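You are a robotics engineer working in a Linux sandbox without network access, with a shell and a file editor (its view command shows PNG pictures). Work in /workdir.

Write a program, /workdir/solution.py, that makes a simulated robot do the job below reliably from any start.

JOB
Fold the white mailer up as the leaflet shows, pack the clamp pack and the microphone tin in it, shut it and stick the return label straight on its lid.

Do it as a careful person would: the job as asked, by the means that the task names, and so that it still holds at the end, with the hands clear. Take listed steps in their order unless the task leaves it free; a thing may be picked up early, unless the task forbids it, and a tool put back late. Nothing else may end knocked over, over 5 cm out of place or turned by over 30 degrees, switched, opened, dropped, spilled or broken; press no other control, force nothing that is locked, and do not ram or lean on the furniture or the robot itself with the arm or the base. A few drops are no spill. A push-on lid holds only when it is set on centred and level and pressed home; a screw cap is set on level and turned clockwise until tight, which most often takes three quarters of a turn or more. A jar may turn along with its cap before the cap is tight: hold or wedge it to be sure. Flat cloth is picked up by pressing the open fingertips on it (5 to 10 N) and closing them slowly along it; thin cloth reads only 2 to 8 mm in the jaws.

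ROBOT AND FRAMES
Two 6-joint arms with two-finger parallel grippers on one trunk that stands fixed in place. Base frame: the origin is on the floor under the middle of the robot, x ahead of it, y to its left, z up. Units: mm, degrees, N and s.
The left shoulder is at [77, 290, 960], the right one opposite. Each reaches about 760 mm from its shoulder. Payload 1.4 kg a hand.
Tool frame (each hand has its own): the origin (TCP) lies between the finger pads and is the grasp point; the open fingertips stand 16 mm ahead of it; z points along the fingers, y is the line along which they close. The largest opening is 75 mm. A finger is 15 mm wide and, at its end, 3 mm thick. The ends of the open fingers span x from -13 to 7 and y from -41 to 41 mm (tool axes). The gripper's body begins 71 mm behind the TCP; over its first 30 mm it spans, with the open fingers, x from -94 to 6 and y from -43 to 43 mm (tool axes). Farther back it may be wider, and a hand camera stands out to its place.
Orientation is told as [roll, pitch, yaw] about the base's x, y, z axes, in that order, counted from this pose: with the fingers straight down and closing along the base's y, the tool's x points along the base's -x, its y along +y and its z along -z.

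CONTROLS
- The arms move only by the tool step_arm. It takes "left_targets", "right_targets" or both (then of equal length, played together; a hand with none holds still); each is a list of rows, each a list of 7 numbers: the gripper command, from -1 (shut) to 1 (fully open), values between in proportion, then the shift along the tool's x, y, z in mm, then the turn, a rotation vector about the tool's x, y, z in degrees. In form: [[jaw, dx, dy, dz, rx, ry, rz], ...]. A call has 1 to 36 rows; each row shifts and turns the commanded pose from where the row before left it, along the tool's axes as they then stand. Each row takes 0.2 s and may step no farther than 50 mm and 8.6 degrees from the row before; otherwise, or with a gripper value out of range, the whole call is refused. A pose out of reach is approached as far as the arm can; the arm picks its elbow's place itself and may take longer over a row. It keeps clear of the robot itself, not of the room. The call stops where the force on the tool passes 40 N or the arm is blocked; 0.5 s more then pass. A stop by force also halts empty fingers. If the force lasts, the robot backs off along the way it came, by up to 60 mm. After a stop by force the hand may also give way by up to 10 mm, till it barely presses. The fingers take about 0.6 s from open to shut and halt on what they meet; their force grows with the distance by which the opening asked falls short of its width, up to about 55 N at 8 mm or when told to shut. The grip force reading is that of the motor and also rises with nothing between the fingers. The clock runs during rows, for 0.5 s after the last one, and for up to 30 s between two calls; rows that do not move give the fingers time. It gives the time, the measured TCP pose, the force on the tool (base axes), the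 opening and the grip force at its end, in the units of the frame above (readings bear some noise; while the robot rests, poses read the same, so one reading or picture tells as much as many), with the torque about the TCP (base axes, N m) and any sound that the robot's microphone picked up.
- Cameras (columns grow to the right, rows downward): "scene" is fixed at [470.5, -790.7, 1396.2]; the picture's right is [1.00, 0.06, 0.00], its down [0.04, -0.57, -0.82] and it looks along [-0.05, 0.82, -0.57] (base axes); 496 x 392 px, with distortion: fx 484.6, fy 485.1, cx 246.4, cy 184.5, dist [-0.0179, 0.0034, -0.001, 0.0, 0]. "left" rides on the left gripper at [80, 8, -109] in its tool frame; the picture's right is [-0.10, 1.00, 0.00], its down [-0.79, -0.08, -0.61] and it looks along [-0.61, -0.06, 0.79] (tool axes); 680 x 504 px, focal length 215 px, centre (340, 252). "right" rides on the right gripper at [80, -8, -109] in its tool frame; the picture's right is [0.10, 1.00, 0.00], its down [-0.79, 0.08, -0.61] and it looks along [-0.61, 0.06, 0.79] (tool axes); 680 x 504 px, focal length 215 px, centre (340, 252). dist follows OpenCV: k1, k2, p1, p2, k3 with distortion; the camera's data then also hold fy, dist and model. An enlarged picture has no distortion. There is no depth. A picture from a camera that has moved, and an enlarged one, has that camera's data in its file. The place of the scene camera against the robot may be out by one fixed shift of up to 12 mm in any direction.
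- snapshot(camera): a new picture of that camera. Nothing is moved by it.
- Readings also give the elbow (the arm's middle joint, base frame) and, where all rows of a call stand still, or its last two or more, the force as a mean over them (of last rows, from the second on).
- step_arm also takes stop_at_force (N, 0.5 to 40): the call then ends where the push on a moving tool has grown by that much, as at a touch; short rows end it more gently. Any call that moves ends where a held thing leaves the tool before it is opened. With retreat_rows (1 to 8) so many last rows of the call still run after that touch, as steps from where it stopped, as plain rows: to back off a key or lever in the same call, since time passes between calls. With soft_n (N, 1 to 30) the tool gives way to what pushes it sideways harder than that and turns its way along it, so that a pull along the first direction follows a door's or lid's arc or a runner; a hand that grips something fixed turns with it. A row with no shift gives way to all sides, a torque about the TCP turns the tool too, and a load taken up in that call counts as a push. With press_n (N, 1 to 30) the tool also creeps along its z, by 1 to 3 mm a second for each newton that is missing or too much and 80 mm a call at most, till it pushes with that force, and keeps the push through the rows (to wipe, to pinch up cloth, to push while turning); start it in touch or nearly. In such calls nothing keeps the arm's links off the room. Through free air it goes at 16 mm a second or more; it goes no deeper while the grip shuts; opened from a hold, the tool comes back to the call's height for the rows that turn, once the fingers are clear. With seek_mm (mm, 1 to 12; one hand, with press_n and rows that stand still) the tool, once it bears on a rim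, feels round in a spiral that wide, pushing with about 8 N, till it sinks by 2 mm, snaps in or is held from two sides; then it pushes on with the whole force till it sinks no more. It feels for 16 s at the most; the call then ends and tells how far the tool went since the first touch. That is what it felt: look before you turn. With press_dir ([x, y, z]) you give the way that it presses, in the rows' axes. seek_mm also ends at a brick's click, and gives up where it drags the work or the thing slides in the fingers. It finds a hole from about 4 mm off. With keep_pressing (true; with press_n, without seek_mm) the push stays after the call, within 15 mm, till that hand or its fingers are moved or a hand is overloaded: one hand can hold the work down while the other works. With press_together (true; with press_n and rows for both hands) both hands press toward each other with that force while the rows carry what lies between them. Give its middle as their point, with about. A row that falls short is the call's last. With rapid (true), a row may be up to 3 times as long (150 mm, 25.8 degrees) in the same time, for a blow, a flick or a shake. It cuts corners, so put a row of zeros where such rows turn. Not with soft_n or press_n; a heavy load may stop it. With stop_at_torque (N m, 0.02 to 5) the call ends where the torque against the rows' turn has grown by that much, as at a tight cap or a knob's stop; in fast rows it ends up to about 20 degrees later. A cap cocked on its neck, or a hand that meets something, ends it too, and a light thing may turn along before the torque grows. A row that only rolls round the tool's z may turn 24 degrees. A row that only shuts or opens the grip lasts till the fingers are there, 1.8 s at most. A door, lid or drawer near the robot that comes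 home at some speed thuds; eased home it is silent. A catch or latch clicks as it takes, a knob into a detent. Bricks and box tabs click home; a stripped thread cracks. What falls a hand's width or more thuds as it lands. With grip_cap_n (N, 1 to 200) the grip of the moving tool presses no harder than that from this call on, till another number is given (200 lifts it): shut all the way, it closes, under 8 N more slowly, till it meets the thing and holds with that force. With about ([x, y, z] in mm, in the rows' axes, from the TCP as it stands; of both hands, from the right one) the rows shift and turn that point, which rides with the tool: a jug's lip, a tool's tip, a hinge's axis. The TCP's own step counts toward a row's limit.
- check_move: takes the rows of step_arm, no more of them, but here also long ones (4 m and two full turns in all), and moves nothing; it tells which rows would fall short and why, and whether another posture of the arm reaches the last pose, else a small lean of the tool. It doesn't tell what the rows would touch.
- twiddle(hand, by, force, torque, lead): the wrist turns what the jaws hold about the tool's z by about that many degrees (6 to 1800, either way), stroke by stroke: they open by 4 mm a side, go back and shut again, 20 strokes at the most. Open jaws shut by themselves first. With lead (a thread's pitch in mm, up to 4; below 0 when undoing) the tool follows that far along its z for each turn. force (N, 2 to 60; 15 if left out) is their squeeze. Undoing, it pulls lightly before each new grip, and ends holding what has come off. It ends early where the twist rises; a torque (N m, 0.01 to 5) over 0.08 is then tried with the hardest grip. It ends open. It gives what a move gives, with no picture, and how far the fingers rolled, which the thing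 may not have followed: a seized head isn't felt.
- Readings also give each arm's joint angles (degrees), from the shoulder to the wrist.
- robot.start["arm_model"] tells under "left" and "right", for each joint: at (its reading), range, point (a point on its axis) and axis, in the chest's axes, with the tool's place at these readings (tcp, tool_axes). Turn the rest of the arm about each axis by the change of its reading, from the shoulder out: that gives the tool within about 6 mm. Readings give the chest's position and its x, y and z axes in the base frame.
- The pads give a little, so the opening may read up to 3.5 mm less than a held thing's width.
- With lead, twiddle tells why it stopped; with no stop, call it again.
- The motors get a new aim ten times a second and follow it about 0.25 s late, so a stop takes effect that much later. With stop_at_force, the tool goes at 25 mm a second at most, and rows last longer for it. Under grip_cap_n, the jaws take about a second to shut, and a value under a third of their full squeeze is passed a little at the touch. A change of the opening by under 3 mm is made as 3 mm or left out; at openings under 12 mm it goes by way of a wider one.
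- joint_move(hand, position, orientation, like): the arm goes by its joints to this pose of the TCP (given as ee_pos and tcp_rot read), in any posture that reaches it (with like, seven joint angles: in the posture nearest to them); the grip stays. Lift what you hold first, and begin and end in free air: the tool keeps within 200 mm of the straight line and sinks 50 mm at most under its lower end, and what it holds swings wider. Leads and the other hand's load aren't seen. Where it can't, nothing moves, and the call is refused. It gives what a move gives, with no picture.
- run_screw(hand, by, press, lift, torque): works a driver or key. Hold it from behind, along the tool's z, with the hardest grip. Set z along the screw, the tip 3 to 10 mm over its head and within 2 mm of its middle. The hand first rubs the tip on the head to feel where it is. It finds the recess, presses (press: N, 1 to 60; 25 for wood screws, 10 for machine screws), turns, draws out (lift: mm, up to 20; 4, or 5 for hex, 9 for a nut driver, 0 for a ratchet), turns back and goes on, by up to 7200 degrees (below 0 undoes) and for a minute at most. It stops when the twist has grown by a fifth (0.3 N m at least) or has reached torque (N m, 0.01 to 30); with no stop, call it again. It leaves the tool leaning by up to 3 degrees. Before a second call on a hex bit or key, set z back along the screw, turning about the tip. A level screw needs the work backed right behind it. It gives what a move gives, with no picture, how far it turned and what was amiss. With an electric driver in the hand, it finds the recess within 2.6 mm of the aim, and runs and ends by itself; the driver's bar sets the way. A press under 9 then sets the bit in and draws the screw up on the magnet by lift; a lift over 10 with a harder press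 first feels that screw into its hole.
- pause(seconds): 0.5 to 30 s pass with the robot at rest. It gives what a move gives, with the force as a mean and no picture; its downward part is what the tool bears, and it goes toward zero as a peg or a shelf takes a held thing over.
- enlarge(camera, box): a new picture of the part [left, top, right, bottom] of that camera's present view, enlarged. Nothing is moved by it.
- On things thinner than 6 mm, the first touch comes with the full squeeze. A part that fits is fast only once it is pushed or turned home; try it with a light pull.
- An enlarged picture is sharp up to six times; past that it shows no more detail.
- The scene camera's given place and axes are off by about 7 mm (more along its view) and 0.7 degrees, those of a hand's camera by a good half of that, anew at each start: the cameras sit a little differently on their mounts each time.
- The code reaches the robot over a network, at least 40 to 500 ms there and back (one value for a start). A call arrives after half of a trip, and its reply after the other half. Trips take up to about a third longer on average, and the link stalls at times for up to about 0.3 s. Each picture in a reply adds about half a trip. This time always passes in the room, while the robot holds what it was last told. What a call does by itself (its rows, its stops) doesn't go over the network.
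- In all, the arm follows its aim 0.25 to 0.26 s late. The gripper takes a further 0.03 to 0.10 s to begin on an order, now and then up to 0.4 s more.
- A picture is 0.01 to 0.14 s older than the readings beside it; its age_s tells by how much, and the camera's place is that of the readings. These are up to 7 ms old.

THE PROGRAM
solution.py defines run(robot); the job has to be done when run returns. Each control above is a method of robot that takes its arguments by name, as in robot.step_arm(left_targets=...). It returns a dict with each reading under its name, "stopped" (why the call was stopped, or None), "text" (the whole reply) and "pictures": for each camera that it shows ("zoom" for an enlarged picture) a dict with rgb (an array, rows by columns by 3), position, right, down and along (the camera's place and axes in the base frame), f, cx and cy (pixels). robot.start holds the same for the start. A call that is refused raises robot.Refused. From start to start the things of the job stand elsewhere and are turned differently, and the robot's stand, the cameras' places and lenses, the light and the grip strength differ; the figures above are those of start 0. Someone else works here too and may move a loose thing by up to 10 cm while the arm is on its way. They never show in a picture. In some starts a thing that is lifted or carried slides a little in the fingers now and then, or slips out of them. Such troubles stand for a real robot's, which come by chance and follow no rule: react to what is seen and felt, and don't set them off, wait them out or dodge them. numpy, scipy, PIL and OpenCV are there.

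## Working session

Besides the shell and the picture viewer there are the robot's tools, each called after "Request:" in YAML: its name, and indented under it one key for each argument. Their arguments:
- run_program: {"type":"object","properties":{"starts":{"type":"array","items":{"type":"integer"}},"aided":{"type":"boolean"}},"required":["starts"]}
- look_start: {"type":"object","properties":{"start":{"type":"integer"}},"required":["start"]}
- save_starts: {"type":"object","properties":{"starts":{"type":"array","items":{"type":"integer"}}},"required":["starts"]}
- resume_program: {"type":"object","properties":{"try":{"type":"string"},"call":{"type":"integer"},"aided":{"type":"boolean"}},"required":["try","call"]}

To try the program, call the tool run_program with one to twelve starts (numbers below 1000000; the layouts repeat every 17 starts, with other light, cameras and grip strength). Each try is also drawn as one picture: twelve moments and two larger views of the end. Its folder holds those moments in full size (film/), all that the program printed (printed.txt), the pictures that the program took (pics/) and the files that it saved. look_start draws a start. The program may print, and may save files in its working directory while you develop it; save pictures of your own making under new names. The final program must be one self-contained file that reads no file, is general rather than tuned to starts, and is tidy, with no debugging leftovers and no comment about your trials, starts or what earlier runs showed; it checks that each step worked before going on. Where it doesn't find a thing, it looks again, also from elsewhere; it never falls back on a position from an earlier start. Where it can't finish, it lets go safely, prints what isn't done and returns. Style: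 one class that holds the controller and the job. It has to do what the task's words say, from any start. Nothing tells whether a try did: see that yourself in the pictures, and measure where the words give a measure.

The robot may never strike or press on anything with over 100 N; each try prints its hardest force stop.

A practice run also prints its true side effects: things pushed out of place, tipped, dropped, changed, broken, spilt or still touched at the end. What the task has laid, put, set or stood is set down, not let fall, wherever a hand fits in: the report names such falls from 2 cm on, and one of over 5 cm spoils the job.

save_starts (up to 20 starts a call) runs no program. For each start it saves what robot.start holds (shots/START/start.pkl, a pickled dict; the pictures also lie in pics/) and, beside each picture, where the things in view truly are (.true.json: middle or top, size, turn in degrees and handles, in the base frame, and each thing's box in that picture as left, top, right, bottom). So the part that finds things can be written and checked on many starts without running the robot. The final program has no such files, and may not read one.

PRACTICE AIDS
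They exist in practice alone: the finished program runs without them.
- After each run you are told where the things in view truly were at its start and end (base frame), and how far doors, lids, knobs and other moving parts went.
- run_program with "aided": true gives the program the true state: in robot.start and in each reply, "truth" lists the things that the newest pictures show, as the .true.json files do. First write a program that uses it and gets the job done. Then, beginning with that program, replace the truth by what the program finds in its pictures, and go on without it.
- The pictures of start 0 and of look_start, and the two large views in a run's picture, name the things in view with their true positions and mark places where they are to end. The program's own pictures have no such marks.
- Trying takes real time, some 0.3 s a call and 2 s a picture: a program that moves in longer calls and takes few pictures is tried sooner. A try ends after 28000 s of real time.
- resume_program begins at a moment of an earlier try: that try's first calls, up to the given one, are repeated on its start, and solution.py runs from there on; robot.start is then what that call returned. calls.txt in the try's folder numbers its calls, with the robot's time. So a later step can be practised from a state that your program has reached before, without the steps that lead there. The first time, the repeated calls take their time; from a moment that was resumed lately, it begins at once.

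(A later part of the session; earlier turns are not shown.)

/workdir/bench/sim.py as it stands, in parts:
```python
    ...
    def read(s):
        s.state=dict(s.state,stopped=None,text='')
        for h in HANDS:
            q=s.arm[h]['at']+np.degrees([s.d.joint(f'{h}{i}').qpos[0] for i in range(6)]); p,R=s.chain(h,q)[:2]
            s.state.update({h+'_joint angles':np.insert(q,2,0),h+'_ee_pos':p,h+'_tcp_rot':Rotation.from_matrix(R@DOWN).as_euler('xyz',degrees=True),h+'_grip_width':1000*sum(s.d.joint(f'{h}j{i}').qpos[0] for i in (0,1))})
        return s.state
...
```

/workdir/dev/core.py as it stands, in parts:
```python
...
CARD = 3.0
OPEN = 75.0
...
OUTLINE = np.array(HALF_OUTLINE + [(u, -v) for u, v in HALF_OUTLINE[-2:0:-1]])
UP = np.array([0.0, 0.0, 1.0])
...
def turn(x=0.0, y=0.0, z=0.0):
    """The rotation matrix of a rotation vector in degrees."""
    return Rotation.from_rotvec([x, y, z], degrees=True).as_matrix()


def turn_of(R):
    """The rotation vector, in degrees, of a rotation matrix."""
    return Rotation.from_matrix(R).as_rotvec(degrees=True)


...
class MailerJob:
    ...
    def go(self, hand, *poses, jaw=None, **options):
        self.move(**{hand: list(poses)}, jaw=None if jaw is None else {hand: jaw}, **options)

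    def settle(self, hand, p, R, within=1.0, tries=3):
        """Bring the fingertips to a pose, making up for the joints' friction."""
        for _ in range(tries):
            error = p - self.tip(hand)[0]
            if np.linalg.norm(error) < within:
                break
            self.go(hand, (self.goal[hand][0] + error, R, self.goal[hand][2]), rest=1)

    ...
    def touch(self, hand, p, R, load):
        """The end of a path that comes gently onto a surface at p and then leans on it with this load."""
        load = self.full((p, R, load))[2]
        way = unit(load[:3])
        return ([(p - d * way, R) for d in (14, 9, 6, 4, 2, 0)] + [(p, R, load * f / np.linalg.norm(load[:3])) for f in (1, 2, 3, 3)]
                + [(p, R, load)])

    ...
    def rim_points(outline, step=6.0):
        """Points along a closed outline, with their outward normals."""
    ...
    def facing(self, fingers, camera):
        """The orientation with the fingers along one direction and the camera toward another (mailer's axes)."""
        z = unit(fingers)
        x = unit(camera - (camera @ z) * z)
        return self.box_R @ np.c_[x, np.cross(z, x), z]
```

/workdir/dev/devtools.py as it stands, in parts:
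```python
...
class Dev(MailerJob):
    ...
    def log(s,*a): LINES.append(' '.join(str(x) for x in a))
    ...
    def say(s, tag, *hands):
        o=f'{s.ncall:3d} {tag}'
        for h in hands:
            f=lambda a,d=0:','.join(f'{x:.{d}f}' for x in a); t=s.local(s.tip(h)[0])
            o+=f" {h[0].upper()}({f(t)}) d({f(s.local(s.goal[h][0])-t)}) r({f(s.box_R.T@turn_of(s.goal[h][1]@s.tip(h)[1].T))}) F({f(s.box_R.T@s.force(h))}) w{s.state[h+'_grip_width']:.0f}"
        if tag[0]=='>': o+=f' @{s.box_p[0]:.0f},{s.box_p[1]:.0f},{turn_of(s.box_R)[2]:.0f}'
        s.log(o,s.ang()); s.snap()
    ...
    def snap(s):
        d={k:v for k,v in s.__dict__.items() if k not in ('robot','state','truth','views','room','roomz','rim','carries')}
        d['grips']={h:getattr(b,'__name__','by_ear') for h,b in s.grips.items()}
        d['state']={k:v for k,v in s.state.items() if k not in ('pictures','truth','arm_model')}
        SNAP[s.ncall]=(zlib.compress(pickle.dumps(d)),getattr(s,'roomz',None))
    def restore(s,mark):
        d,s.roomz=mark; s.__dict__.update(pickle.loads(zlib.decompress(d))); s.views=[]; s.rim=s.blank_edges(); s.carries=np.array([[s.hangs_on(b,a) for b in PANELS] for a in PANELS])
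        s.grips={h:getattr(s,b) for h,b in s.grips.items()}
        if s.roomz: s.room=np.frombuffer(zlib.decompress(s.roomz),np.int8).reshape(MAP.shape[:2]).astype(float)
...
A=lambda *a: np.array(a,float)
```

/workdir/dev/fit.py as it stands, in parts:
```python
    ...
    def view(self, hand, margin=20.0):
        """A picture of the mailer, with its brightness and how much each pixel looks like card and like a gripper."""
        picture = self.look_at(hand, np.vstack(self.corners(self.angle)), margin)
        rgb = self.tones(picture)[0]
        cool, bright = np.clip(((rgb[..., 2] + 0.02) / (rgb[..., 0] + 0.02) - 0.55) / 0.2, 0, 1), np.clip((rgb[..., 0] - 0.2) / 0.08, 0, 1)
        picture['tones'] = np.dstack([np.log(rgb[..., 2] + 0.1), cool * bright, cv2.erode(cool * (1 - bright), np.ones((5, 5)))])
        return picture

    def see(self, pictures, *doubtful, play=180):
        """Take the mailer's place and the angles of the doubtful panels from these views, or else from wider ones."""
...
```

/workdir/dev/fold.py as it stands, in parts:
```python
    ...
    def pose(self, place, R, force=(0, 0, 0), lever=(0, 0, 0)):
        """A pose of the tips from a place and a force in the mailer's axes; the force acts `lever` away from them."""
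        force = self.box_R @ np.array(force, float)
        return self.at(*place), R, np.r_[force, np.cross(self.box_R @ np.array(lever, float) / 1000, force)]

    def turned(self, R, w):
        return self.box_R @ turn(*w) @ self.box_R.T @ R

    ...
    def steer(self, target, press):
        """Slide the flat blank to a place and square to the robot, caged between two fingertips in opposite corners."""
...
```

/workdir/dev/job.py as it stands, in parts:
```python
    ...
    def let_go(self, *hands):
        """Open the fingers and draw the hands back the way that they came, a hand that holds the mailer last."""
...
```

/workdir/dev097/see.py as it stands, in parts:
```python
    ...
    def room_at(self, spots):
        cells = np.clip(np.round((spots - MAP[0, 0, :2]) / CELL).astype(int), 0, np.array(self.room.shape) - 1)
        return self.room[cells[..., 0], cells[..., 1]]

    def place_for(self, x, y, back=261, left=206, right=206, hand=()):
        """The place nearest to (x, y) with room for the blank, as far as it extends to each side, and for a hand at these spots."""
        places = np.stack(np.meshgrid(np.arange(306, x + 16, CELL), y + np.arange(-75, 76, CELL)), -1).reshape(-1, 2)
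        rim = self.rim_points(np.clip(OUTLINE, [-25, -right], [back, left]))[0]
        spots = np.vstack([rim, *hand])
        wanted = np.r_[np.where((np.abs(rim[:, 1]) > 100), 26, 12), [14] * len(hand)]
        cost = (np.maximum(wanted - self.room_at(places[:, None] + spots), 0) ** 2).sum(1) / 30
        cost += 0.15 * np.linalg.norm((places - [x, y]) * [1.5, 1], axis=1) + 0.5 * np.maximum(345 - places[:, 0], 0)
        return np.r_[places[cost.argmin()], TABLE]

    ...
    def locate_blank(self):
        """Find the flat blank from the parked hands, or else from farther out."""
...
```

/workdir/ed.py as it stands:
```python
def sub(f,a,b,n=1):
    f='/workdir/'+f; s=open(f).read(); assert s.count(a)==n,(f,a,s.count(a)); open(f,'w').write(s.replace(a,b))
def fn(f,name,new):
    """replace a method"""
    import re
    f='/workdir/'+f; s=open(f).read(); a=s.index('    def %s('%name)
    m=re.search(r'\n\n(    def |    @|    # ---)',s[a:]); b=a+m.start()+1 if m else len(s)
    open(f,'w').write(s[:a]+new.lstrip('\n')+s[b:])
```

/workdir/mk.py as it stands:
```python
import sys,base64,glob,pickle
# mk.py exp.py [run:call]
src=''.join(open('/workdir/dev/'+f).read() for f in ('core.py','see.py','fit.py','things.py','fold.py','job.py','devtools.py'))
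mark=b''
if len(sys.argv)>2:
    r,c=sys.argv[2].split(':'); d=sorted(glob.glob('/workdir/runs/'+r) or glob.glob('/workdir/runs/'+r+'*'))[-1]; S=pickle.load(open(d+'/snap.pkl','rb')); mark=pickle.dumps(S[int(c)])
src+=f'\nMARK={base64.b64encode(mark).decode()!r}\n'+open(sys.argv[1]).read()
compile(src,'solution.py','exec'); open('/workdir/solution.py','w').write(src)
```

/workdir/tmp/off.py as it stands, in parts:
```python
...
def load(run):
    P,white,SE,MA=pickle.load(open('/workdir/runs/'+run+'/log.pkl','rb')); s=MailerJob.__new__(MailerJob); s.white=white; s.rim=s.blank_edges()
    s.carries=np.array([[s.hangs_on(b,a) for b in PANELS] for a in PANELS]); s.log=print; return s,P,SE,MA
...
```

Request:
resume_program:
  try: "101_start186"
  call: 141
  aided: true

```text
start 186: the program ran to its end; ended at 147 s after 113 calls; force stops 0; side effects: none; picture: runs/102_start186/film.png
truly, at the start (base frame, mm): white mailer middle [272.0, 2.0, 741.0], turned -67.0 degrees; clamp pack middle [346.0, 419.0, 752.0], turned 162.0 degrees; white mailer inside top [276.0, 4.0, 743.0], turned -67.0 degrees; microphone tin middle [310.0, 330.0, 752.0], turned 158.0 degrees; return label middle [298.0, -301.0, 815.0], turned -88.0 degrees; white mailer front wall middle [199.0, -29.0, 741.0], turned to 0.0 degrees (shut 90.0, open 0.0); white mailer right outer wall middle [317.0, -101.0, 741.0], turned to -0.0 degrees (shut 90.0, open 0.0); white mailer back wall middle [346.0, 34.0, 741.0], turned to -0.0 degrees (shut 90.0, open 0.0); white mailer right front ear middle [241.0, -123.0, 741.0], turned to -0.0 degrees (shut 90.0, open 0.0); white mailer right back ear middle [385.0, -60.0, 741.0], turned to 0.0 degrees (shut 90.0, open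 0.0); white mailer right wall top middle [329.0, -130.0, 741.0], turned to -0.0 degrees (shut 90.0, open 0.0); loan tray middle [328.0, 375.0, 744.0], turned 158.0 degrees; white mailer left outer wall middle [228.0, 105.0, 741.0], turned to -0.0 degrees (shut 90.0, open 0.0); white mailer left back ear middle [304.0, 127.0, 741.0], turned to 0.0 degrees (shut 90.0, open 0.0); white mailer left inner wall middle [203.0, 163.0, 741.0], turned to -0.0 degrees (shut 90.0, open 0.0); white mailer left lid wing middle [381.0, 150.0, 741.0], turned to 0.0 degrees (shut 90.0, open 0.0)
truly, at the end (base frame, mm): white mailer middle [322.0, -22.0, 742.0], turned -91.0 degrees; clamp pack middle [346.0, 419.0, 752.0], turned 162.0 degrees; white mailer inside top [326.0, -22.0, 743.0], turned -91.0 degrees; microphone tin middle [310.0, 330.0, 752.0], turned 158.0 degrees; return label middle [298.0, -301.0, 815.0], turned -88.0 degrees; label feeder middle [338.0, -299.0, 777.0], turned -88.0 degrees; loan tray middle [328.0, 375.0, 744.0], turned 158.0 degrees; white mailer right inner wall middle [319.0, -196.0, 742.0], turned to 0.0 degrees (shut 90.0, open 0.0); white mailer right wall top middle [319.0, -165.0, 742.0], turned to 0.0 degrees (shut 90.0, open 0.0); white mailer left inner wall middle [325.0, 153.0, 742.0], turned to 0.0 degrees (shut 90.0, open 0.0); white mailer right outer wall middle [320.0, -134.0, 742.0], turned to 0.0 degrees (shut 90.0, open 0.0); white mailer right front ear middle [241.0, -123.0, 742.0], turned to 0.0 degrees (shut 90.0, open 0.0); white mailer left wall top middle [324.0, 122.0, 742.0], turned to 0.0 degrees (shut 90.0, open 0.0); white mailer left outer wall middle [323.0, 90.0, 742.0], turned to 0.0 degrees (shut 90.0, open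 0.0); white mailer left front ear middle [245.0, 82.0, 742.0], turned to 0.0 degrees (shut 90.0, open 0.0); white mailer right back ear middle [398.0, -125.0, 742.0], turned to 0.0 degrees (shut 90.0, open 0.0)
truly, parts that move: white mailer front wall turns from 90 (shut) to 0 (open) degrees: 0 at the start, 0 to 0 on the way, 0 at the end; white mailer right outer wall turns from 90 (shut) to 0 (open) degrees: -0 at the start, -0 to -0 on the way, 0 at the end; white mailer back wall turns from 90 (shut) to 0 (open) degrees: -0 at the start, -0 to -0 on the way, -0 at the end; white mailer right front ear turns from 90 (shut) to 0 (open) degrees: -0 at the start, -0 to -0 on the way, 0 at the end; white mailer right back ear turns from 90 (shut) to 0 (open) degrees: 0 at the start, 0 to 0 on the way, 0 at the end; white mailer right wall top turns from 90 (shut) to 0 (open) degrees: -0 at the start, -0 to -0 on the way, 0 at the end; white mailer left outer wall turns from 90 (shut) to 0 (open) degrees: -0 at the start, -0 to -0 on the way, 0 at the end; white mailer left back ear turns from 90 (shut) to 0 (open) degrees: 0 at the start, 0 to 1 on the way, 0.4 at the end
```

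```bash
cd /workdir && cat runs/102_start186/lines.txt; cat tmp/bench1.txt; sed -n 1,60p dev/plan.py | cut -c1-200
```

```text
box [310.8 -17.3 740. ]
right -70 (0, -1) -8/30/30 -8/30/30 -8/30/30 -8/30/30 -8/26/30 -8/22/26 -8/22/22
right -70 (0, 1)    -       -       -       -       -       -       -   
right -45 (0, -1) -8/30/ 0 -8/30/30 -8/30/30 -8/30/30 -8/26/30 -8/22/26 -8/22/22
right -45 (0, 1)    -       -       -       -       -       -       -   
right -15 (0, -1) -8/30/ 0 -8/30/30 -8/30/30 -8/30/30 -8/26/30 -8/22/26 -8/18/22
right -15 (0, 1)    -       -       -       -       -       -       -   
right 20 (0, -1) -8/30/ 0 -8/30/ 0 -8/30/30 -8/30/30 -8/26/30 -8/22/26 -8/22/22
right 20 (0, 1)    -       -       -       -       -       -       -   
VAR / 600
        return total=>/ 1e9
        return total
  flat 38 q 0.44 p10 0.39 rms [1.64 2.2  0.37] max [4.2 6.6 0.9] ang med 1.0 >8: 0/15
  up 145 q 0.28 p10 0.20 rms [1.87 2.43 0.5 ] max [9.5 6.9 1.6] ang med 1.0 >8: 8/74
VAR 
  flat 38 q 0.44 p10 0.39 rms [1.63 2.2  0.37] max [4.2 6.6 0.9] ang med 1.0 >8: 0/15
  up 145 q 0.28 p10 0.20 rms [1.95 2.49 0.48] max [9.5 8.7 1.5] ang med 1.0 >8: 8/74
# offline design toolkit: exec(open('dev/plan.py').read())
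import pickle,numpy as np,cv2
exec(''.join(open('/workdir/dev/'+f).read() for f in ('core.py','fit.py')))
np.set_printoptions(precision=1,suppress=True,linewidth=200)
A=lambda *a: np.array(a,float)
def sd(a): return np.sin(np.radians(a))
def cd(a): return np.cos(np.radians(a))
def mirror(poly): return poly+[(u,-v) for u,v in poly[::-1]]
PAN={'base':(None,(0,0),(0,0),mirror([(51.4,83.3),(-51.4,83.3)])),
 'F':('base',(-51.4,0),(-1,0),mirror([(-51.4,80.8),(-109,80.8)])),
 'B':('base',(51.4,0),(1,0),mirror([(108.6,80.8),(51.4,80.8)])),
 'lid':('B',(108.6,0),(1,0),mirror([(208.5,73.1),(108.6,73.1)])),
 'flap':('lid',(208.5,0),(1,0),mirror([(260.3,46),(254,61.2),(239,67.6),(208.5,67.6)]))}
for n,g in (('L',1),('R',-1)):
    f=lambda poly:[(u,g*v) for u,v in poly][::g]
    PAN[n+'Fe']=('F',(0,80*g),(0,g),f([(-55,80),(-55,124),(-59.2,127.7),(-91.3,127.6),(-105.6,102.7),(-107,80)]))
    PAN[n+'Be']=('B',(0,80*g),(0,g),f([(107,80),(105.6,102.7),(91.3,127.6),(59.2,127.7),(55,124),(55,80)]))
    PAN[n+'o']=('base',(0,83.3*g),(0,g),f([(53.3,83.3),(53.3,140.3),(-53.3,140.3),(-53.3,83.3)]))
    PAN[n+'t']=(n+'o',(0,140.3*g),(0,g),f([(49.1,140.3),(49.1,147.1),(-49.1,147.1),(-49.1,140.3)]))
    PAN[n+'i']=(n+'t',(0,147.1*g),(0,g),f([(49,147.1),(45.9,202.5),(-45.9,202.5),(-49,147.1)]))
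    PAN[n+'w']=('lid',(0,71.7*g),(0,g),f([(203,71.7),(185.5,120.4),(154.2,120.4),(130.8,104.6),(116,87.3),(110,71.7)]))
def frames(ang):
    out={}
    for n,(par,piv,o,poly) in PAN.items():
        if par is None: out[n]=(np.eye(3),np.zeros(3)); continue
        M=turn(*(ang.get(n,0)*np.cross(A(*o,0),A(0,0,1)))); c=A(*piv,1.5); R,t=out[par]
        out[n]=(R@M,t+R@(c-M@c))
    return out
def on(ang,n,u,v,z=1.5):
    R,t=frames(ang)[n]; return R@A(u,v,z)+t
PTS={}
for n,(par,piv,o,poly) in PAN.items():
    P=np.array(poly,np.float32); e=[a+(b-a)*k for a,b in zip(P,np.roll(P,-1,0)) for k in np.arange(0,1,4/max(4,np.linalg.norm(b-a)))]
    g=[(u,v) for u in np.arange(P[:,0].min(),P[:,0].max(),6) for v in np.arange(P[:,1].min(),P[:,1].max(),6) if cv2.pointPolygonTest(P,(float(u),float(v)),False)>0]
    X=np.array(e+g); PTS[n]=np.c_[X,np.full(len(X),1.5)]
def seg(X,a,b):
    a=np.array(a,float); d=np.array(b,float)-a; t=np.clip((X-a)@d/(d@d+1e-9),0,1); return np.linalg.norm(X-a-t[:,None]*d,axis=1)
def boxd(q): q=np.array(q); return np.linalg.norm(np.maximum(q,0),axis=0)+np.minimum(q.max(0),0)
def finger_sdf(X,jaw):
    x,y,d=X[:,0],np.abs(X[:,1])-jaw/2,16-X[:,2]
    return boxd([np.maximum(-d,d-72),np.maximum(x-7,(-4-d*0.98-x)*0.714),np.maximum(-y,(y-2.5-0.24*d)*0.97)])
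def caps(s,h,p,R,q):
    W=lambda *x:p+R@(A(*x)-TIP); g=SIDE[h]
    c=[(W(-44,0,-90),W(-44,0,-160),30),(W(-16,0,-122),W(70,8*g,-122),12),(W(80,8*g-10,-114),W(80,8*g+10,-114),20)]
    if q is not None:
        _,_,P,ax=s.chain(h,q); m=W(-44,0,-166)
        c+=[(m,P[3],34),(m,m+(P[4]-m)*1.9,32),(P[3]-ax[3]*20,P[3]+ax[3]*20,36),(P[3],P[2],40),(P[2],P[1],45)]
    return c
def hand_sdf(s,h,p,R,jaw,q,Xw,skip=0):
    X=(Xw-p)@R+TIP; f=finger_sdf(X,jaw)
    b=boxd([np.abs(X[:,0]+44)-50,np.abs(X[:,1])-max(45,jaw/2+24),np.abs(X[:,2]+69)-16])
    for a,e,r in caps(s,h,p,R,q): b=np.minimum(b,seg(Xw,a,e)-r)
    return f,b,X
def hand_pts(s,h,p,R,jaw,q):
    P=[(x,g*(jaw/2+t*(2.5+0.24*d)),16-d) for d in (0,12,25,40,55,70) for x in np.linspace(7,-4-d*0.98,2+d//20) for g in (1,-1) for t in (0,1)]
    w=max(45,jaw/2+24); P+=[(x,y,z) for x in (-94,-69,-44,-19,6) for y in (-w,-w/2,0,w/2,w) for z in (-53,-85)]
    dep=16-np.array(P)[:,2]; P=(np.array(P)-TIP)@R.T+p; r=np.zeros(len(P))
    for a,e,rr in caps(s,h,p,R,q):
        n=2+int(np.linalg.norm(e-a)/30); P=np.r_[P,np.linspace(a,e,n)]; r=np.r_[r,[rr]*n]; dep=np.r_[dep,[99]*n]
    return P,r,dep
```

```bash
cd /workdir && cat > dev/e51.py <<'E'
def trial(s,lean=0.35,press=26,cap=13,share=0.2,push=2,mid=None,tilt=10,v=-45,inward=1,swing=8.3):
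    hand='right'; edge,out,camera=A(-109,v,0),A(-1,0,0),A(0,-1,0); axis=np.cross(out,UP)
    def on_toe(R, place, angle, force):
        lever = turn(*(angle * axis)) @ (out * OPEN / 2)
        return s.pose(place - lever, s.turned(R, angle * axis), force, lever)
    def on_heel(R, angle, width, press, share=0.9):
        lever = turn(*(angle * axis)) @ (-out * width / 2)
        return s.pose(edge - width * out + CARD * UP - lever, s.turned(R, angle * axis), -press * UP, share * lever)
    R=s.facing(-lean*camera-UP,camera); start=edge+7*out
    s.go(hand,on_toe(R,start+40*UP,0,0*UP),jaw=OPEN,rest=1,grip_cap_n=200); s.see([s.view(hand)]); x0=s.box_p[0]
    down=s.touch(hand,*on_toe(R,start,-8,-4*UP))+[on_toe(R,edge-push*out,a,-f*UP-inward*out) for a,f in ((-8,4),(-3,6))]
    s.go(hand,down[0],rest=1); s.settle(hand,*down[0],within=1.5,tries=2)
    s.go(hand,*down[1:],on_heel(R,-2.3,OPEN,press,share),step=5)
    s.say('   down',hand)
    s.go(hand,jaw=0,rest=2,grip_cap_n=cap)
    s.say('   pinch %.0fN'%s.state[hand+'_grasp_force'],hand)
    if mid:
        s.go(hand,on_heel(R,-2.3,s.width(hand),press,mid),rest=2); s.say('   mid %.0fN'%s.state[hand+'_grasp_force'],hand)
    width=s.width(hand)
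    s.go(hand,*[on_heel(R,a,width,press) for a in (4,tilt)],swing=swing,rest=1)
    s.say('TILT x%.0f %.0fN'%(x0,s.state[hand+'_grasp_force']),hand)
    s.go(hand,on_heel(R,0,width,12)); s.go(hand,on_heel(R,0,width,2),jaw=min(75,s.width(hand)+8),rest=2,grip_cap_n=200); s.go(hand,on_toe(R,start+40*UP,0,0*UP))
def experiment(s):
    for kw in (dict(),dict(mid=0.7),dict(cap=16),dict(share=0.5),dict(lean=0.25,press=30),dict(push=0)):
        s.log(kw)
        try: trial(s,**kw)
        except RuntimeError as e: s.log('trouble',e); s.let_go('right')
        s.see([s.view('right')])
        if s.box_p[0]>322: s.steer(A(308,-14,740),7); s.locate_blank()
E
python3 mk.py dev/e51.py 101_start186:141
```

```text
(no output)
```

Request:
resume_program:
  try: "101_start186"
  call: 141
  aided: true

```text
start 186: the program ran to its end; ended at 188 s after 93 calls; force stops 1, the hardest at 42 N; side effects: none; picture: runs/103_start186/film.png
truly, at the start (base frame, mm): white mailer middle [272.0, 2.0, 741.0], turned -67.0 degrees; clamp pack middle [346.0, 419.0, 752.0], turned 162.0 degrees; white mailer inside top [276.0, 4.0, 743.0], turned -67.0 degrees; microphone tin middle [310.0, 330.0, 752.0], turned 158.0 degrees; return label middle [298.0, -301.0, 815.0], turned -88.0 degrees; white mailer front wall middle [199.0, -29.0, 741.0], turned to 0.0 degrees (shut 90.0, open 0.0); white mailer right outer wall middle [317.0, -101.0, 741.0], turned to -0.0 degrees (shut 90.0, open 0.0); white mailer back wall middle [346.0, 34.0, 741.0], turned to -0.0 degrees (shut 90.0, open 0.0); white mailer right front ear middle [241.0, -123.0, 741.0], turned to -0.0 degrees (shut 90.0, open 0.0); white mailer right back ear middle [385.0, -60.0, 741.0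], turned to 0.0 degrees (shut 90.0, open 0.0); white mailer right wall top middle [329.0, -130.0, 741.0], turned to -0.0 degrees (shut 90.0, open 0.0); loan tray middle [328.0, 375.0, 744.0], turned 158.0 degrees; white mailer left outer wall middle [228.0, 105.0, 741.0], turned to -0.0 degrees (shut 90.0, open 0.0); white mailer left back ear middle [304.0, 127.0, 741.0], turned to 0.0 degrees (shut 90.0, open 0.0); white mailer left inner wall middle [203.0, 163.0, 741.0], turned to -0.0 degrees (shut 90.0, open 0.0); white mailer left lid wing middle [381.0, 150.0, 741.0], turned to 0.0 degrees (shut 90.0, open 0.0)
truly, at the end (base frame, mm): white mailer middle [288.0, -21.0, 742.0], turned -94.0 degrees; clamp pack middle [346.0, 419.0, 752.0], turned 162.0 degrees; white mailer inside top [292.0, -22.0, 743.0], turned -94.0 degrees; microphone tin middle [310.0, 330.0, 752.0], turned 158.0 degrees; return label middle [298.0, -301.0, 815.0], turned -88.0 degrees; white mailer right front ear middle [202.0, -118.0, 742.0], turned to 0.0 degrees (shut 90.0, open 0.0); white mailer front wall middle [208.0, -15.0, 742.0], turned to 0.0 degrees (shut 90.0, open 0.0); white mailer right outer wall middle [279.0, -133.0, 742.0], turned to -0.0 degrees (shut 90.0, open 0.0); white mailer right wall top middle [277.0, -165.0, 742.0], turned to 0.0 degrees (shut 90.0, open 0.0); white mailer right inner wall middle [275.0, -196.0, 742.0], turned to 0.0 degrees (shut 90.0, open 0.0); white mailer right back ear middle [358.0, -129.0, 742.0], turned to 0.0 degrees (shut 90.0, open 0.0); white mailer left front ear middle [217.0, 87.0, 742.0], turned to 0.1 degrees (shut 90.0, open 0.0); white mailer back wall middle [368.0, -27.0, 742.0], turned to -0.0 degrees (shut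 90.0, open 0.0); loan tray middle [328.0, 375.0, 744.0], turned 158.0 degrees; white mailer left outer wall middle [296.0, 90.0, 742.0], turned to 0.0 degrees (shut 90.0, open 0.0); label feeder middle [338.0, -299.0, 777.0], turned -88.0 degrees
truly, parts that move: white mailer front wall turns from 90 (shut) to 0 (open) degrees: 0 at the start, 0 to 0 on the way, 0 at the end; white mailer right outer wall turns from 90 (shut) to 0 (open) degrees: -0 at the start, -0 to -0 on the way, -0 at the end; white mailer back wall turns from 90 (shut) to 0 (open) degrees: -0 at the start, -0 to -0 on the way, -0 at the end; white mailer right front ear turns from 90 (shut) to 0 (open) degrees: -0 at the start, -0 to -0 on the way, 0 at the end; white mailer right back ear turns from 90 (shut) to 0 (open) degrees: 0 at the start, 0 to 0 on the way, 0 at the end; white mailer right wall top turns from 90 (shut) to 0 (open) degrees: -0 at the start, -0 to -0 on the way, 0 at the end; white mailer left outer wall turns from 90 (shut) to 0 (open) degrees: -0 at the start, -0 to 0.1 on the way, 0 at the end; white mailer left back ear turns from 90 (shut) to 0 (open) degrees: 0 at the start, 0 to 0.4 on the way, 0.4 at the end
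```

```bash
cd /workdir && grep -v "see q\|blank\|steered" runs/103_start186/lines.txt | cut -c1-140
```

```text
{}
   dodge right 3
   dodge right 9
154    down R(-73,-47,4) d(2,2,-3) r(1,-2,-1) F(-4,-1,26) w74  |box 7,-1,1 y1 t0
155    pinch 5N R(-50,-45,2) d(-22,0,-0) r(1,3,-0) F(2,1,21) w0  |box 3,-1,1 y0 t0
   dodge right 3
158 TILT x309 2N R(-56,-43,2) d(-53,-2,1) r(1,11,-0) F(2,-2,20) w0  |box -1,-0,2 y0 t0
   dodge right 3
   poor fit -0.00
{'mid': 0.7}
   ! 176 stopped in row 3 (right hand): the force on the tool passed its limit at 42 N (the readings are from after the stop) (hand on the 
trouble stopped in row 3 (right hand): the force on the tool passed its limit at 42 N (the readings are from after the stop) (hand on the ro
{'cap': 16}
   ! 189 right hand out of reach, approached as far as the arm can: row 2 (row 2: the arm would meet the robot's body; short by 14.0 mm and
trouble right hand out of reach, approached as far as the arm can: row 2 (row 2: the arm would meet the robot's body; short by 14.0 mm and 5
{'share': 0.5}
   ! 202 right hand out of reach, approached as far as the arm can: row 2 (row 2: the arm would meet the robot's body; short by 4.0 mm and 
   ! 203 right hand out of reach, approached as far as the arm can: row 1 (row 1: the arm would meet the robot's body; short by 27.0 mm and
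trouble right hand out of reach, approached as far as the arm can: row 1 (row 1: the arm would meet the robot's body; short by 27.0 mm and 5
{'lean': 0.25, 'press': 30}
   ! 216 right hand out of reach, approached as far as the arm can: row 3 (row 3: the arm would meet the robot's body; short by 29.0 mm and
trouble right hand out of reach, approached as far as the arm can: row 3 (row 3: the arm would meet the robot's body; short by 29.0 mm and 4
{'push': 0}
   ! 229 right hand out of reach, approached as far as the arm can: row 3 (row 3: the arm would meet the robot's body; short by 27.0 mm and
trouble right hand out of reach, approached as far as the arm can: row 3 (row 3: the arm would meet the robot's body; short by 27.0 mm and 2
```

```bash
cd /workdir && python3 - <<'E'
from ed import *
sub('dev/e51.py',"def trial(s,lean=0.35,press=26,","def trial(s,lean=0.25,press=28,")
sub('dev/e51.py',"    width=s.width(hand)\n","    width=s.width(hand)\n    if width<55: raise RuntimeError('no pinch')\n")
sub('dev/e51.py',"    for kw in (dict(),dict(mid=0.7),dict(cap=16),dict(share=0.5),dict(lean=0.25,press=30),dict(push=0)):","    s.off_body=lambda h,p:p\n    for kw in (dict(),dict(mid=0.7),dict(cap=16),dict(share=0.5),dict(lean=0.35,press=22,cap=11),dict(push=0),dict(share=-0.1)):")
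sub('dev/e51.py',"        s.see([s.view('right')])\n        if s.box_p[0]>322: s.steer(A(308,-14,740),7); s.locate_blank()","        s.see([s.view('right')])\n        if not 308<s.box_p[0]<325: s.locate_blank(); s.steer(A(314,-14,740),7); s.locate_blank()")
E
python3 mk.py dev/e51.py 101_start186:141
```

```text
(no output)
```

Request:
resume_program:
  try: "101_start186"
  call: 141
  aided: true

```text
start 186: the program ran to its end; ended at 139 s after 1 calls; force stops 0; side effects: none; picture: runs/104_start186/film.png
truly, at the start (base frame, mm): white mailer middle [272.0, 2.0, 741.0], turned -67.0 degrees; clamp pack middle [346.0, 419.0, 752.0], turned 162.0 degrees; white mailer inside top [276.0, 4.0, 743.0], turned -67.0 degrees; microphone tin middle [310.0, 330.0, 752.0], turned 158.0 degrees; return label middle [298.0, -301.0, 815.0], turned -88.0 degrees; white mailer front wall middle [199.0, -29.0, 741.0], turned to 0.0 degrees (shut 90.0, open 0.0); white mailer right outer wall middle [317.0, -101.0, 741.0], turned to -0.0 degrees (shut 90.0, open 0.0); white mailer back wall middle [346.0, 34.0, 741.0], turned to -0.0 degrees (shut 90.0, open 0.0); white mailer right front ear middle [241.0, -123.0, 741.0], turned to -0.0 degrees (shut 90.0, open 0.0); white mailer right back ear middle [385.0, -60.0, 741.0], turned to 0.0 degrees (shut 90.0, open 0.0); white mailer right wall top middle [329.0, -130.0, 741.0], turned to -0.0 degrees (shut 90.0, open 0.0); loan tray middle [328.0, 375.0, 744.0], turned 158.0 degrees; white mailer left outer wall middle [228.0, 105.0, 741.0], turned to -0.0 degrees (shut 90.0, open 0.0); white mailer left back ear middle [304.0, 127.0, 741.0], turned to 0.0 degrees (shut 90.0, open 0.0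); white mailer left inner wall middle [203.0, 163.0, 741.0], turned to -0.0 degrees (shut 90.0, open 0.0); white mailer left lid wing middle [381.0, 150.0, 741.0], turned to 0.0 degrees (shut 90.0, open 0.0)
truly, at the end (base frame, mm): white mailer middle [322.0, -22.0, 742.0], turned -91.0 degrees; clamp pack middle [346.0, 419.0, 752.0], turned 162.0 degrees; white mailer inside top [326.0, -22.0, 743.0], turned -91.0 degrees; microphone tin middle [310.0, 330.0, 752.0], turned 158.0 degrees; white mailer front wall middle [242.0, -20.0, 742.0], turned to 0.0 degrees (shut 90.0, open 0.0); white mailer right front ear middle [241.0, -123.0, 742.0], turned to 0.0 degrees (shut 90.0, open 0.0); white mailer right outer wall middle [320.0, -134.0, 742.0], turned to 0.0 degrees (shut 90.0, open 0.0); white mailer right wall top middle [319.0, -165.0, 742.0], turned to 0.0 degrees (shut 90.0, open 0.0); white mailer right inner wall middle [319.0, -196.0, 742.0], turned to 0.0 degrees (shut 90.0, open 0.0); white mailer left front ear middle [245.0, 82.0, 742.0], turned to 0.0 degrees (shut 90.0, open 0.0); white mailer right back ear middle [398.0, -125.0, 742.0], turned to 0.0 degrees (shut 90.0, open 0.0); white mailer back wall middle [402.0, -23.0, 742.0], turned to -0.0 degrees (shut 90.0, open 0.0); white mailer left outer wall middle [323.0, 90.0, 742.0], turned to 0.0 degrees (shut 90.0, open 0.0); white mailer left wall top middle [324.0, 122.0, 742.0], turned to 0.0 degrees (shut 90.0, open 0.0); white mailer left back ear middle [402.0, 79.0, 742.0], turned to 0.4 degrees (shut 90.0, open 0.0); white mailer left inner wall middle [325.0, 153.0, 742.0], turned to 0.0 degrees (shut 90.0, open 0.0)
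truly, parts that move: white mailer front wall turns from 90 (shut) to 0 (open) degrees: 0 at the start, 0 to 0 on the way, 0 at the end; white mailer right outer wall turns from 90 (shut) to 0 (open) degrees: -0 at the start, -0 to -0 on the way, 0 at the end; white mailer back wall turns from 90 (shut) to 0 (open) degrees: -0 at the start, -0 to -0 on the way, -0 at the end; white mailer right front ear turns from 90 (shut) to 0 (open) degrees: -0 at the start, -0 to -0 on the way, 0 at the end; white mailer right back ear turns from 90 (shut) to 0 (open) degrees: 0 at the start, 0 to 0 on the way, 0 at the end; white mailer right wall top turns from 90 (shut) to 0 (open) degrees: -0 at the start, -0 to -0 on the way, 0 at the end; white mailer left outer wall turns from 90 (shut) to 0 (open) degrees: -0 at the start, -0 to -0 on the way, 0 at the end; white mailer left back ear turns from 90 (shut) to 0 (open) degrees: 0 at the start, 0 to 0.4 on the way, 0.4 at the end
```

```bash
cd /workdir && grep -v "see q\|blank\|steered" runs/104_start186/lines.txt | cut -c1-140
```

```text
{}
ERR Can't get local object 'experiment.<locals>.<lambda>' ['trial:1884', 'go:303', 'move:1808', 'snap:1856']
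```

```bash
cd /workdir && sed -i 's/    s.off_body=lambda h,p:p/    Dev.off_body=lambda s,h,p:p/' dev/e51.py && python3 mk.py dev/e51.py 101_start186:141
```

```text
(no output)
```

Request:
resume_program:
  try: "101_start186"
  call: 141
  aided: true

```text
start 186: the program ran to its end; ended at 274 s after 109 calls; force stops 0; side effects: none; picture: runs/105_start186/film.png
truly, at the start (base frame, mm): white mailer middle [272.0, 2.0, 741.0], turned -67.0 degrees; clamp pack middle [346.0, 419.0, 752.0], turned 162.0 degrees; white mailer inside top [276.0, 4.0, 743.0], turned -67.0 degrees; microphone tin middle [310.0, 330.0, 752.0], turned 158.0 degrees; return label middle [298.0, -301.0, 815.0], turned -88.0 degrees; white mailer front wall middle [199.0, -29.0, 741.0], turned to 0.0 degrees (shut 90.0, open 0.0); white mailer right outer wall middle [317.0, -101.0, 741.0], turned to -0.0 degrees (shut 90.0, open 0.0); white mailer back wall middle [346.0, 34.0, 741.0], turned to -0.0 degrees (shut 90.0, open 0.0); white mailer right front ear middle [241.0, -123.0, 741.0], turned to -0.0 degrees (shut 90.0, open 0.0); white mailer right back ear middle [385.0, -60.0, 741.0], turned to 0.0 degrees (shut 90.0, open 0.0); white mailer right wall top middle [329.0, -130.0, 741.0], turned to -0.0 degrees (shut 90.0, open 0.0); loan tray middle [328.0, 375.0, 744.0], turned 158.0 degrees; white mailer left outer wall middle [228.0, 105.0, 741.0], turned to -0.0 degrees (shut 90.0, open 0.0); white mailer left back ear middle [304.0, 127.0, 741.0], turned to 0.0 degrees (shut 90.0, open 0.0); white mailer left inner wall middle [203.0, 163.0, 741.0], turned to -0.0 degrees (shut 90.0, open 0.0); white mailer left lid wing middle [381.0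, 150.0, 741.0], turned to 0.0 degrees (shut 90.0, open 0.0)
truly, at the end (base frame, mm): white mailer middle [334.0, -13.0, 742.0], turned -90.0 degrees; clamp pack middle [346.0, 419.0, 752.0], turned 162.0 degrees; white mailer inside top [338.0, -13.0, 743.0], turned -90.0 degrees; microphone tin middle [310.0, 330.0, 752.0], turned 158.0 degrees; return label middle [298.0, -301.0, 815.0], turned -88.0 degrees; label feeder middle [338.0, -299.0, 777.0], turned -88.0 degrees; loan tray middle [328.0, 375.0, 744.0], turned 158.0 degrees; white mailer right inner wall middle [336.0, -188.0, 742.0], turned to 0.1 degrees (shut 90.0, open 0.0); white mailer left inner wall middle [333.0, 162.0, 742.0], turned to 0.0 degrees (shut 90.0, open 0.0); white mailer right wall top middle [335.0, -157.0, 742.0], turned to 0.1 degrees (shut 90.0, open 0.0); white mailer left wall top middle [333.0, 131.0, 742.0], turned to 0.0 degrees (shut 90.0, open 0.0); white mailer right front ear middle [256.0, -116.0, 742.0], turned to 0.3 degrees (shut 90.0, open 0.0); white mailer right outer wall middle [335.0, -125.0, 742.0], turned to 0.0 degrees (shut 90.0, open 0.0); white mailer left outer wall middle [333.0, 99.0, 742.0], turned to -0.0 degrees (shut 90.0, open 0.0); white mailer left front ear middle [255.0, 89.0, 742.0], turned to 0.0 degrees (shut 90.0, open 0.0); white mailer right back ear middle [414.0, -115.0, 742.0], turned to 0.0 degrees (shut 90.0, open 0.0)
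truly, parts that move: white mailer front wall turns from 90 (shut) to 0 (open) degrees: 0 at the start, 0 to 0 on the way, 0 at the end; white mailer right outer wall turns from 90 (shut) to 0 (open) degrees: -0 at the start, -0 to -0 on the way, 0 at the end; white mailer back wall turns from 90 (shut) to 0 (open) degrees: -0 at the start, -0 to -0 on the way, -0 at the end; white mailer right front ear turns from 90 (shut) to 0 (open) degrees: -0 at the start, -0 to 0.3 on the way, 0.3 at the end; white mailer right back ear turns from 90 (shut) to 0 (open) degrees: 0 at the start, 0 to 0 on the way, 0 at the end; white mailer right wall top turns from 90 (shut) to 0 (open) degrees: -0 at the start, -0 to 0.1 on the way, 0.1 at the end; white mailer left outer wall turns from 90 (shut) to 0 (open) degrees: -0 at the start, -0 to -0 on the way, -0 at the end; white mailer left back ear turns from 90 (shut) to 0 (open) degrees: 0 at the start, 0 to 0.6 on the way, 0.6 at the end
```

```bash
cd /workdir && grep -v "see q\|blank\|steered" runs/105_start186/lines.txt | cut -c1-140
```

```text
{}
   ! 145 right hand out of reach, approached as far as the arm can: row 1 (row 1: the arm would meet the robot's body; short by 4.0 mm and 
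   ! 147 right hand out of reach, approached as far as the arm can: row 1 (row 1: the arm would meet the robot's body; short by 4.0 mm and 
   ! 149 right hand out of reach, approached as far as the arm can: row 19 (row 19: the arm would meet the robot's body; short by 6.0 mm an
   ! 150 right hand out of reach, approached as far as the arm can: row 1 (row 1: the arm would meet the robot's body; short by 14.0 mm and
trouble right hand out of reach, approached as far as the arm can: row 1 (row 1: the arm would meet the robot's body; short by 14.0 mm and 3
{'mid': 0.7}
   ! 156 right hand out of reach, approached as far as the arm can: row 1 (row 1: the arm would meet the robot's body; short by 9.0 mm and 
   ! 157 right hand out of reach, approached as far as the arm can: row 1 (row 1: the arm would meet the robot's body; short by 9.0 mm and 
   ! 161 right hand out of reach, approached as far as the arm can: row 11 (row 11: the arm would meet the robot's body; short by 3.0 mm an
   ! 162 right hand out of reach, approached as far as the arm can: row 14 (row 14: the arm would meet the robot's body; short by 8.0 mm an
   ! 163 right hand out of reach, approached as far as the arm can: row 1 (row 1: the arm would meet the robot's body; short by 14.0 mm and
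trouble right hand out of reach, approached as far as the arm can: row 1 (row 1: the arm would meet the robot's body; short by 14.0 mm and 3
{'cap': 16}
   ! 169 right hand out of reach, approached as far as the arm can: row 1 (row 1: the arm would meet the robot's body; short by 12.0 mm and
trouble right hand out of reach, approached as far as the arm can: row 1 (row 1: the arm would meet the robot's body; short by 12.0 mm and 4
{'share': 0.5}
   ! 175 right hand out of reach, approached as far as the arm can: row 2 (row 2: the arm would meet the robot's body; short by 5.0 mm and 
   ! 178 right hand out of reach, approached as far as the arm can: row 17 (row 17: the arm would meet the robot's body; short by 4.0 mm an
   ! 179 right hand out of reach, approached as far as the arm can: row 1 (row 1: the arm would meet the robot's body; short by 15.0 mm and
trouble right hand out of reach, approached as far as the arm can: row 1 (row 1: the arm would meet the robot's body; short by 15.0 mm and 3
{'lean': 0.35, 'press': 22, 'cap': 11}
   ! 185 right hand out of reach, approached as far as the arm can: row 1 (row 1: the arm would meet the robot's body; short by 7.0 mm and 
   ! 186 right hand out of reach, approached as far as the arm can: row 1 (row 1: the arm would meet the robot's body; short by 10.0 mm and
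   ! 190 right hand out of reach, approached as far as the arm can: row 17 (row 17: the arm would meet the robot's body; short by 3.0 mm an
   ! 191 right hand out of reach, approached as far as the arm can: row 7 (row 7: the arm would meet the robot's body; short by 11.0 mm and
   ! 192 right hand out of reach, approached as far as the arm can: row 1 (row 1: the arm would meet the robot's body; short by 16.0 mm and
trouble right hand out of reach, approached as far as the arm can: row 1 (row 1: the arm would meet the robot's body; short by 16.0 mm and 3
{'push': 0}
   ! 196 right hand out of reach, approached as far as the arm can: row 4 (row 4: the arm would meet the robot's body; short by 7.0 mm and 
   ! 199 right hand out of reach, approached as far as the arm can: row 1 (row 1: the arm would meet the robot's body; short by 10.0 mm and
   ! 200 right hand out of reach, approached as far as the arm can: row 1 (row 1: the arm would meet the robot's body; short by 11.0 mm and
   ! 204 right hand out of reach, approached as far as the arm can: row 9 (row 9: the arm would meet the robot's body; short by 4.0 mm and 
   ! 205 right hand out of reach, approached as far as the arm can: row 16 (row 16: the arm would meet the robot's body; short by 11.0 mm a
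   ! 206 right hand out of reach, approached as far as the arm can: row 1 (row 1: the arm would meet the robot's body; short by 13.0 mm and
trouble right hand out of reach, approached as far as the arm can: row 1 (row 1: the arm would meet the robot's body; short by 13.0 mm and 3
{'share': -0.1}
   ! 212 right hand out of reach, approached as far as the arm can: row 2 (row 2: the arm would meet the robot's body; short by 9.0 mm and 
   ! 216 right hand out of reach, approached as far as the arm can: row 21 (row 21: the arm would meet the robot's body; short by 11.0 mm a
   ! 217 right hand out of reach, approached as far as the arm can: row 1 (row 1: the arm would meet the robot's body; short by 11.0 mm and
217    down R(-83,-62,5) d(12,17,-4) r(3,-5,-0) F(1,1,9) w75  |box 3,-1,2 y-0 t0
218    pinch 0N R(-78,-62,4) d(7,17,-2) r(3,-4,-0) F(2,1,5) w0  |box -13,-4,2 y-2 t0
trouble no pinch
```

```bash
cd /workdir && python3 - <<'E'
from ed import *
sub('dev/see.py',"def place_for(self, x, y, back=261, left=206, right=206, hand=()):","def place_for(self, x, y, back=261, left=206, right=206, hand=(), yaw=0):")
sub('dev/see.py',"spots = np.vstack([rim, *hand])","spots = np.vstack([rim, *hand]) @ turn(z=yaw)[:2, :2].T")
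E
cat > tmp/t4.py <<'E'
exec(open('/workdir/tmp/off.py').read())
import os
seen={}
for d in sorted(glob.glob('/workdir/runs/09[37]*')+glob.glob('/workdir/runs/101*')+glob.glob('/workdir/runs/08[34]*'))[::-1]:
    k=int(d.split('start')[-1])%17
    if k in seen: continue
    S=pickle.load(open(d+'/snap.pkl','rb')); ks=[c for c in sorted(S) if S[c][1]]
    if not ks: continue
    s=Dev.__new__(Dev); s.restore(S[ks[0]]); o='%2d %s from %.0f,%.0f,%.0f:'%(k,os.path.basename(d),*s.box_p[:2],turn_of(s.box_R)[2])
    for yaw in (0,12,22,-12,-22):
        t=s.place_for(378,-8,yaw=yaw); rim=s.rim_points(OUTLINE)[0]@turn(z=yaw)[:2,:2].T+t[:2]; o+='  %d: %.0f,%.0f c%.0f'%(yaw,*t[:2],s.room_at(rim).min())
    seen[k]=o
for k in sorted(seen): print(seen[k])
E
python3 tmp/t4.py
```

```text
 0 084_start136 from 430,-12,-32:  0: 378,-8 c-10  12: 378,-8 c-6  22: 378,-8 c-10  -12: 378,-8 c-20  -22: 393,-26 c-12
 1 084_start137 from 380,-3,-42:  0: 378,-8 c12  12: 378,-8 c15  22: 378,-8 c15  -12: 378,-8 c18  -22: 378,-8 c30
 2 093_start138 from 443,66,50:  0: 369,4 c24  12: 375,19 c21  22: 375,16 c9  -12: 378,1 c21  -22: 375,16 c6
 3 101_start173 from 439,-76,16:  0: 378,-8 c6  12: 381,-23 c12  22: 372,-41 c-12  -12: 378,-8 c-9  -22: 366,-8 c-21
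 4 101_start174 from 422,-48,-22:  0: 378,-8 c-12  12: 378,-8 c-3  22: 384,-17 c-6  -12: 378,-8 c-22  -22: 384,16 c-27
 5 084_start141 from 483,-80,-3:  0: 378,-8 c-9  12: 378,-26 c-9  22: 387,-50 c-15  -12: 375,-11 c-22  -22: 393,-62 c-6
 6 101_start176 from 454,-19,36:  0: 378,-20 c27  12: 378,-17 c24  22: 378,-8 c24  -12: 378,-17 c24  -22: 378,-8 c15
 7 101_start177 from 372,56,-29:  0: 378,-8 c18  12: 378,-8 c19  22: 378,-8 c15  -12: 378,-8 c9  -22: 378,-8 c-4
 8 084_start144 from 295,11,5:  0: 378,-35 c15  12: 378,-8 c13  22: 378,-8 c13  -12: 378,-32 c21  -22: 381,-23 c12
 9 097_start145 from 409,-76,54:  0: 378,-8 c39  12: 378,-8 c25  22: 378,-8 c15  -12: 378,-8 c26  -22: 378,-8 c22
10 101_start180 from 249,95,-15:  0: 333,-20 c21  12: 366,-11 c18  22: 375,-32 c12  -12: 342,-32 c18  -22: 363,-38 c21
11 097_start147 from 316,-14,8:  0: 375,-8 c9  12: 375,-8 c9  22: 375,-8 c12  -12: 378,-8 c9  -22: 378,-8 c18
12 097_start165 from 378,19,36:  0: 378,-8 c30  12: 378,-8 c18  22: 378,-8 c6  -12: 378,-8 c17  -22: 372,4 c-6
13 093_start149 from 368,-56,-41:  0: 357,-8 c12  12: 357,-8 c12  22: 366,-8 c12  -12: 357,1 c12  -22: 360,1 c12
14 101_start184 from 463,-23,-20:  0: 378,-11 c-3  12: 378,-8 c6  22: 390,-11 c6  -12: 378,-11 c-15  -22: 390,-14 c-13
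15 101_start185 from 325,-58,2:  0: 372,-23 c25  12: 381,-17 c25  22: 387,-47 c24  -12: 354,-41 c24  -22: 366,-56 c25
16 101_start186 from 262,6,24:  0: 315,-14 c9  12: 315,-14 c9  22: 321,-23 c6  -12: 318,-14 c6  -22: 333,-20 c4
```

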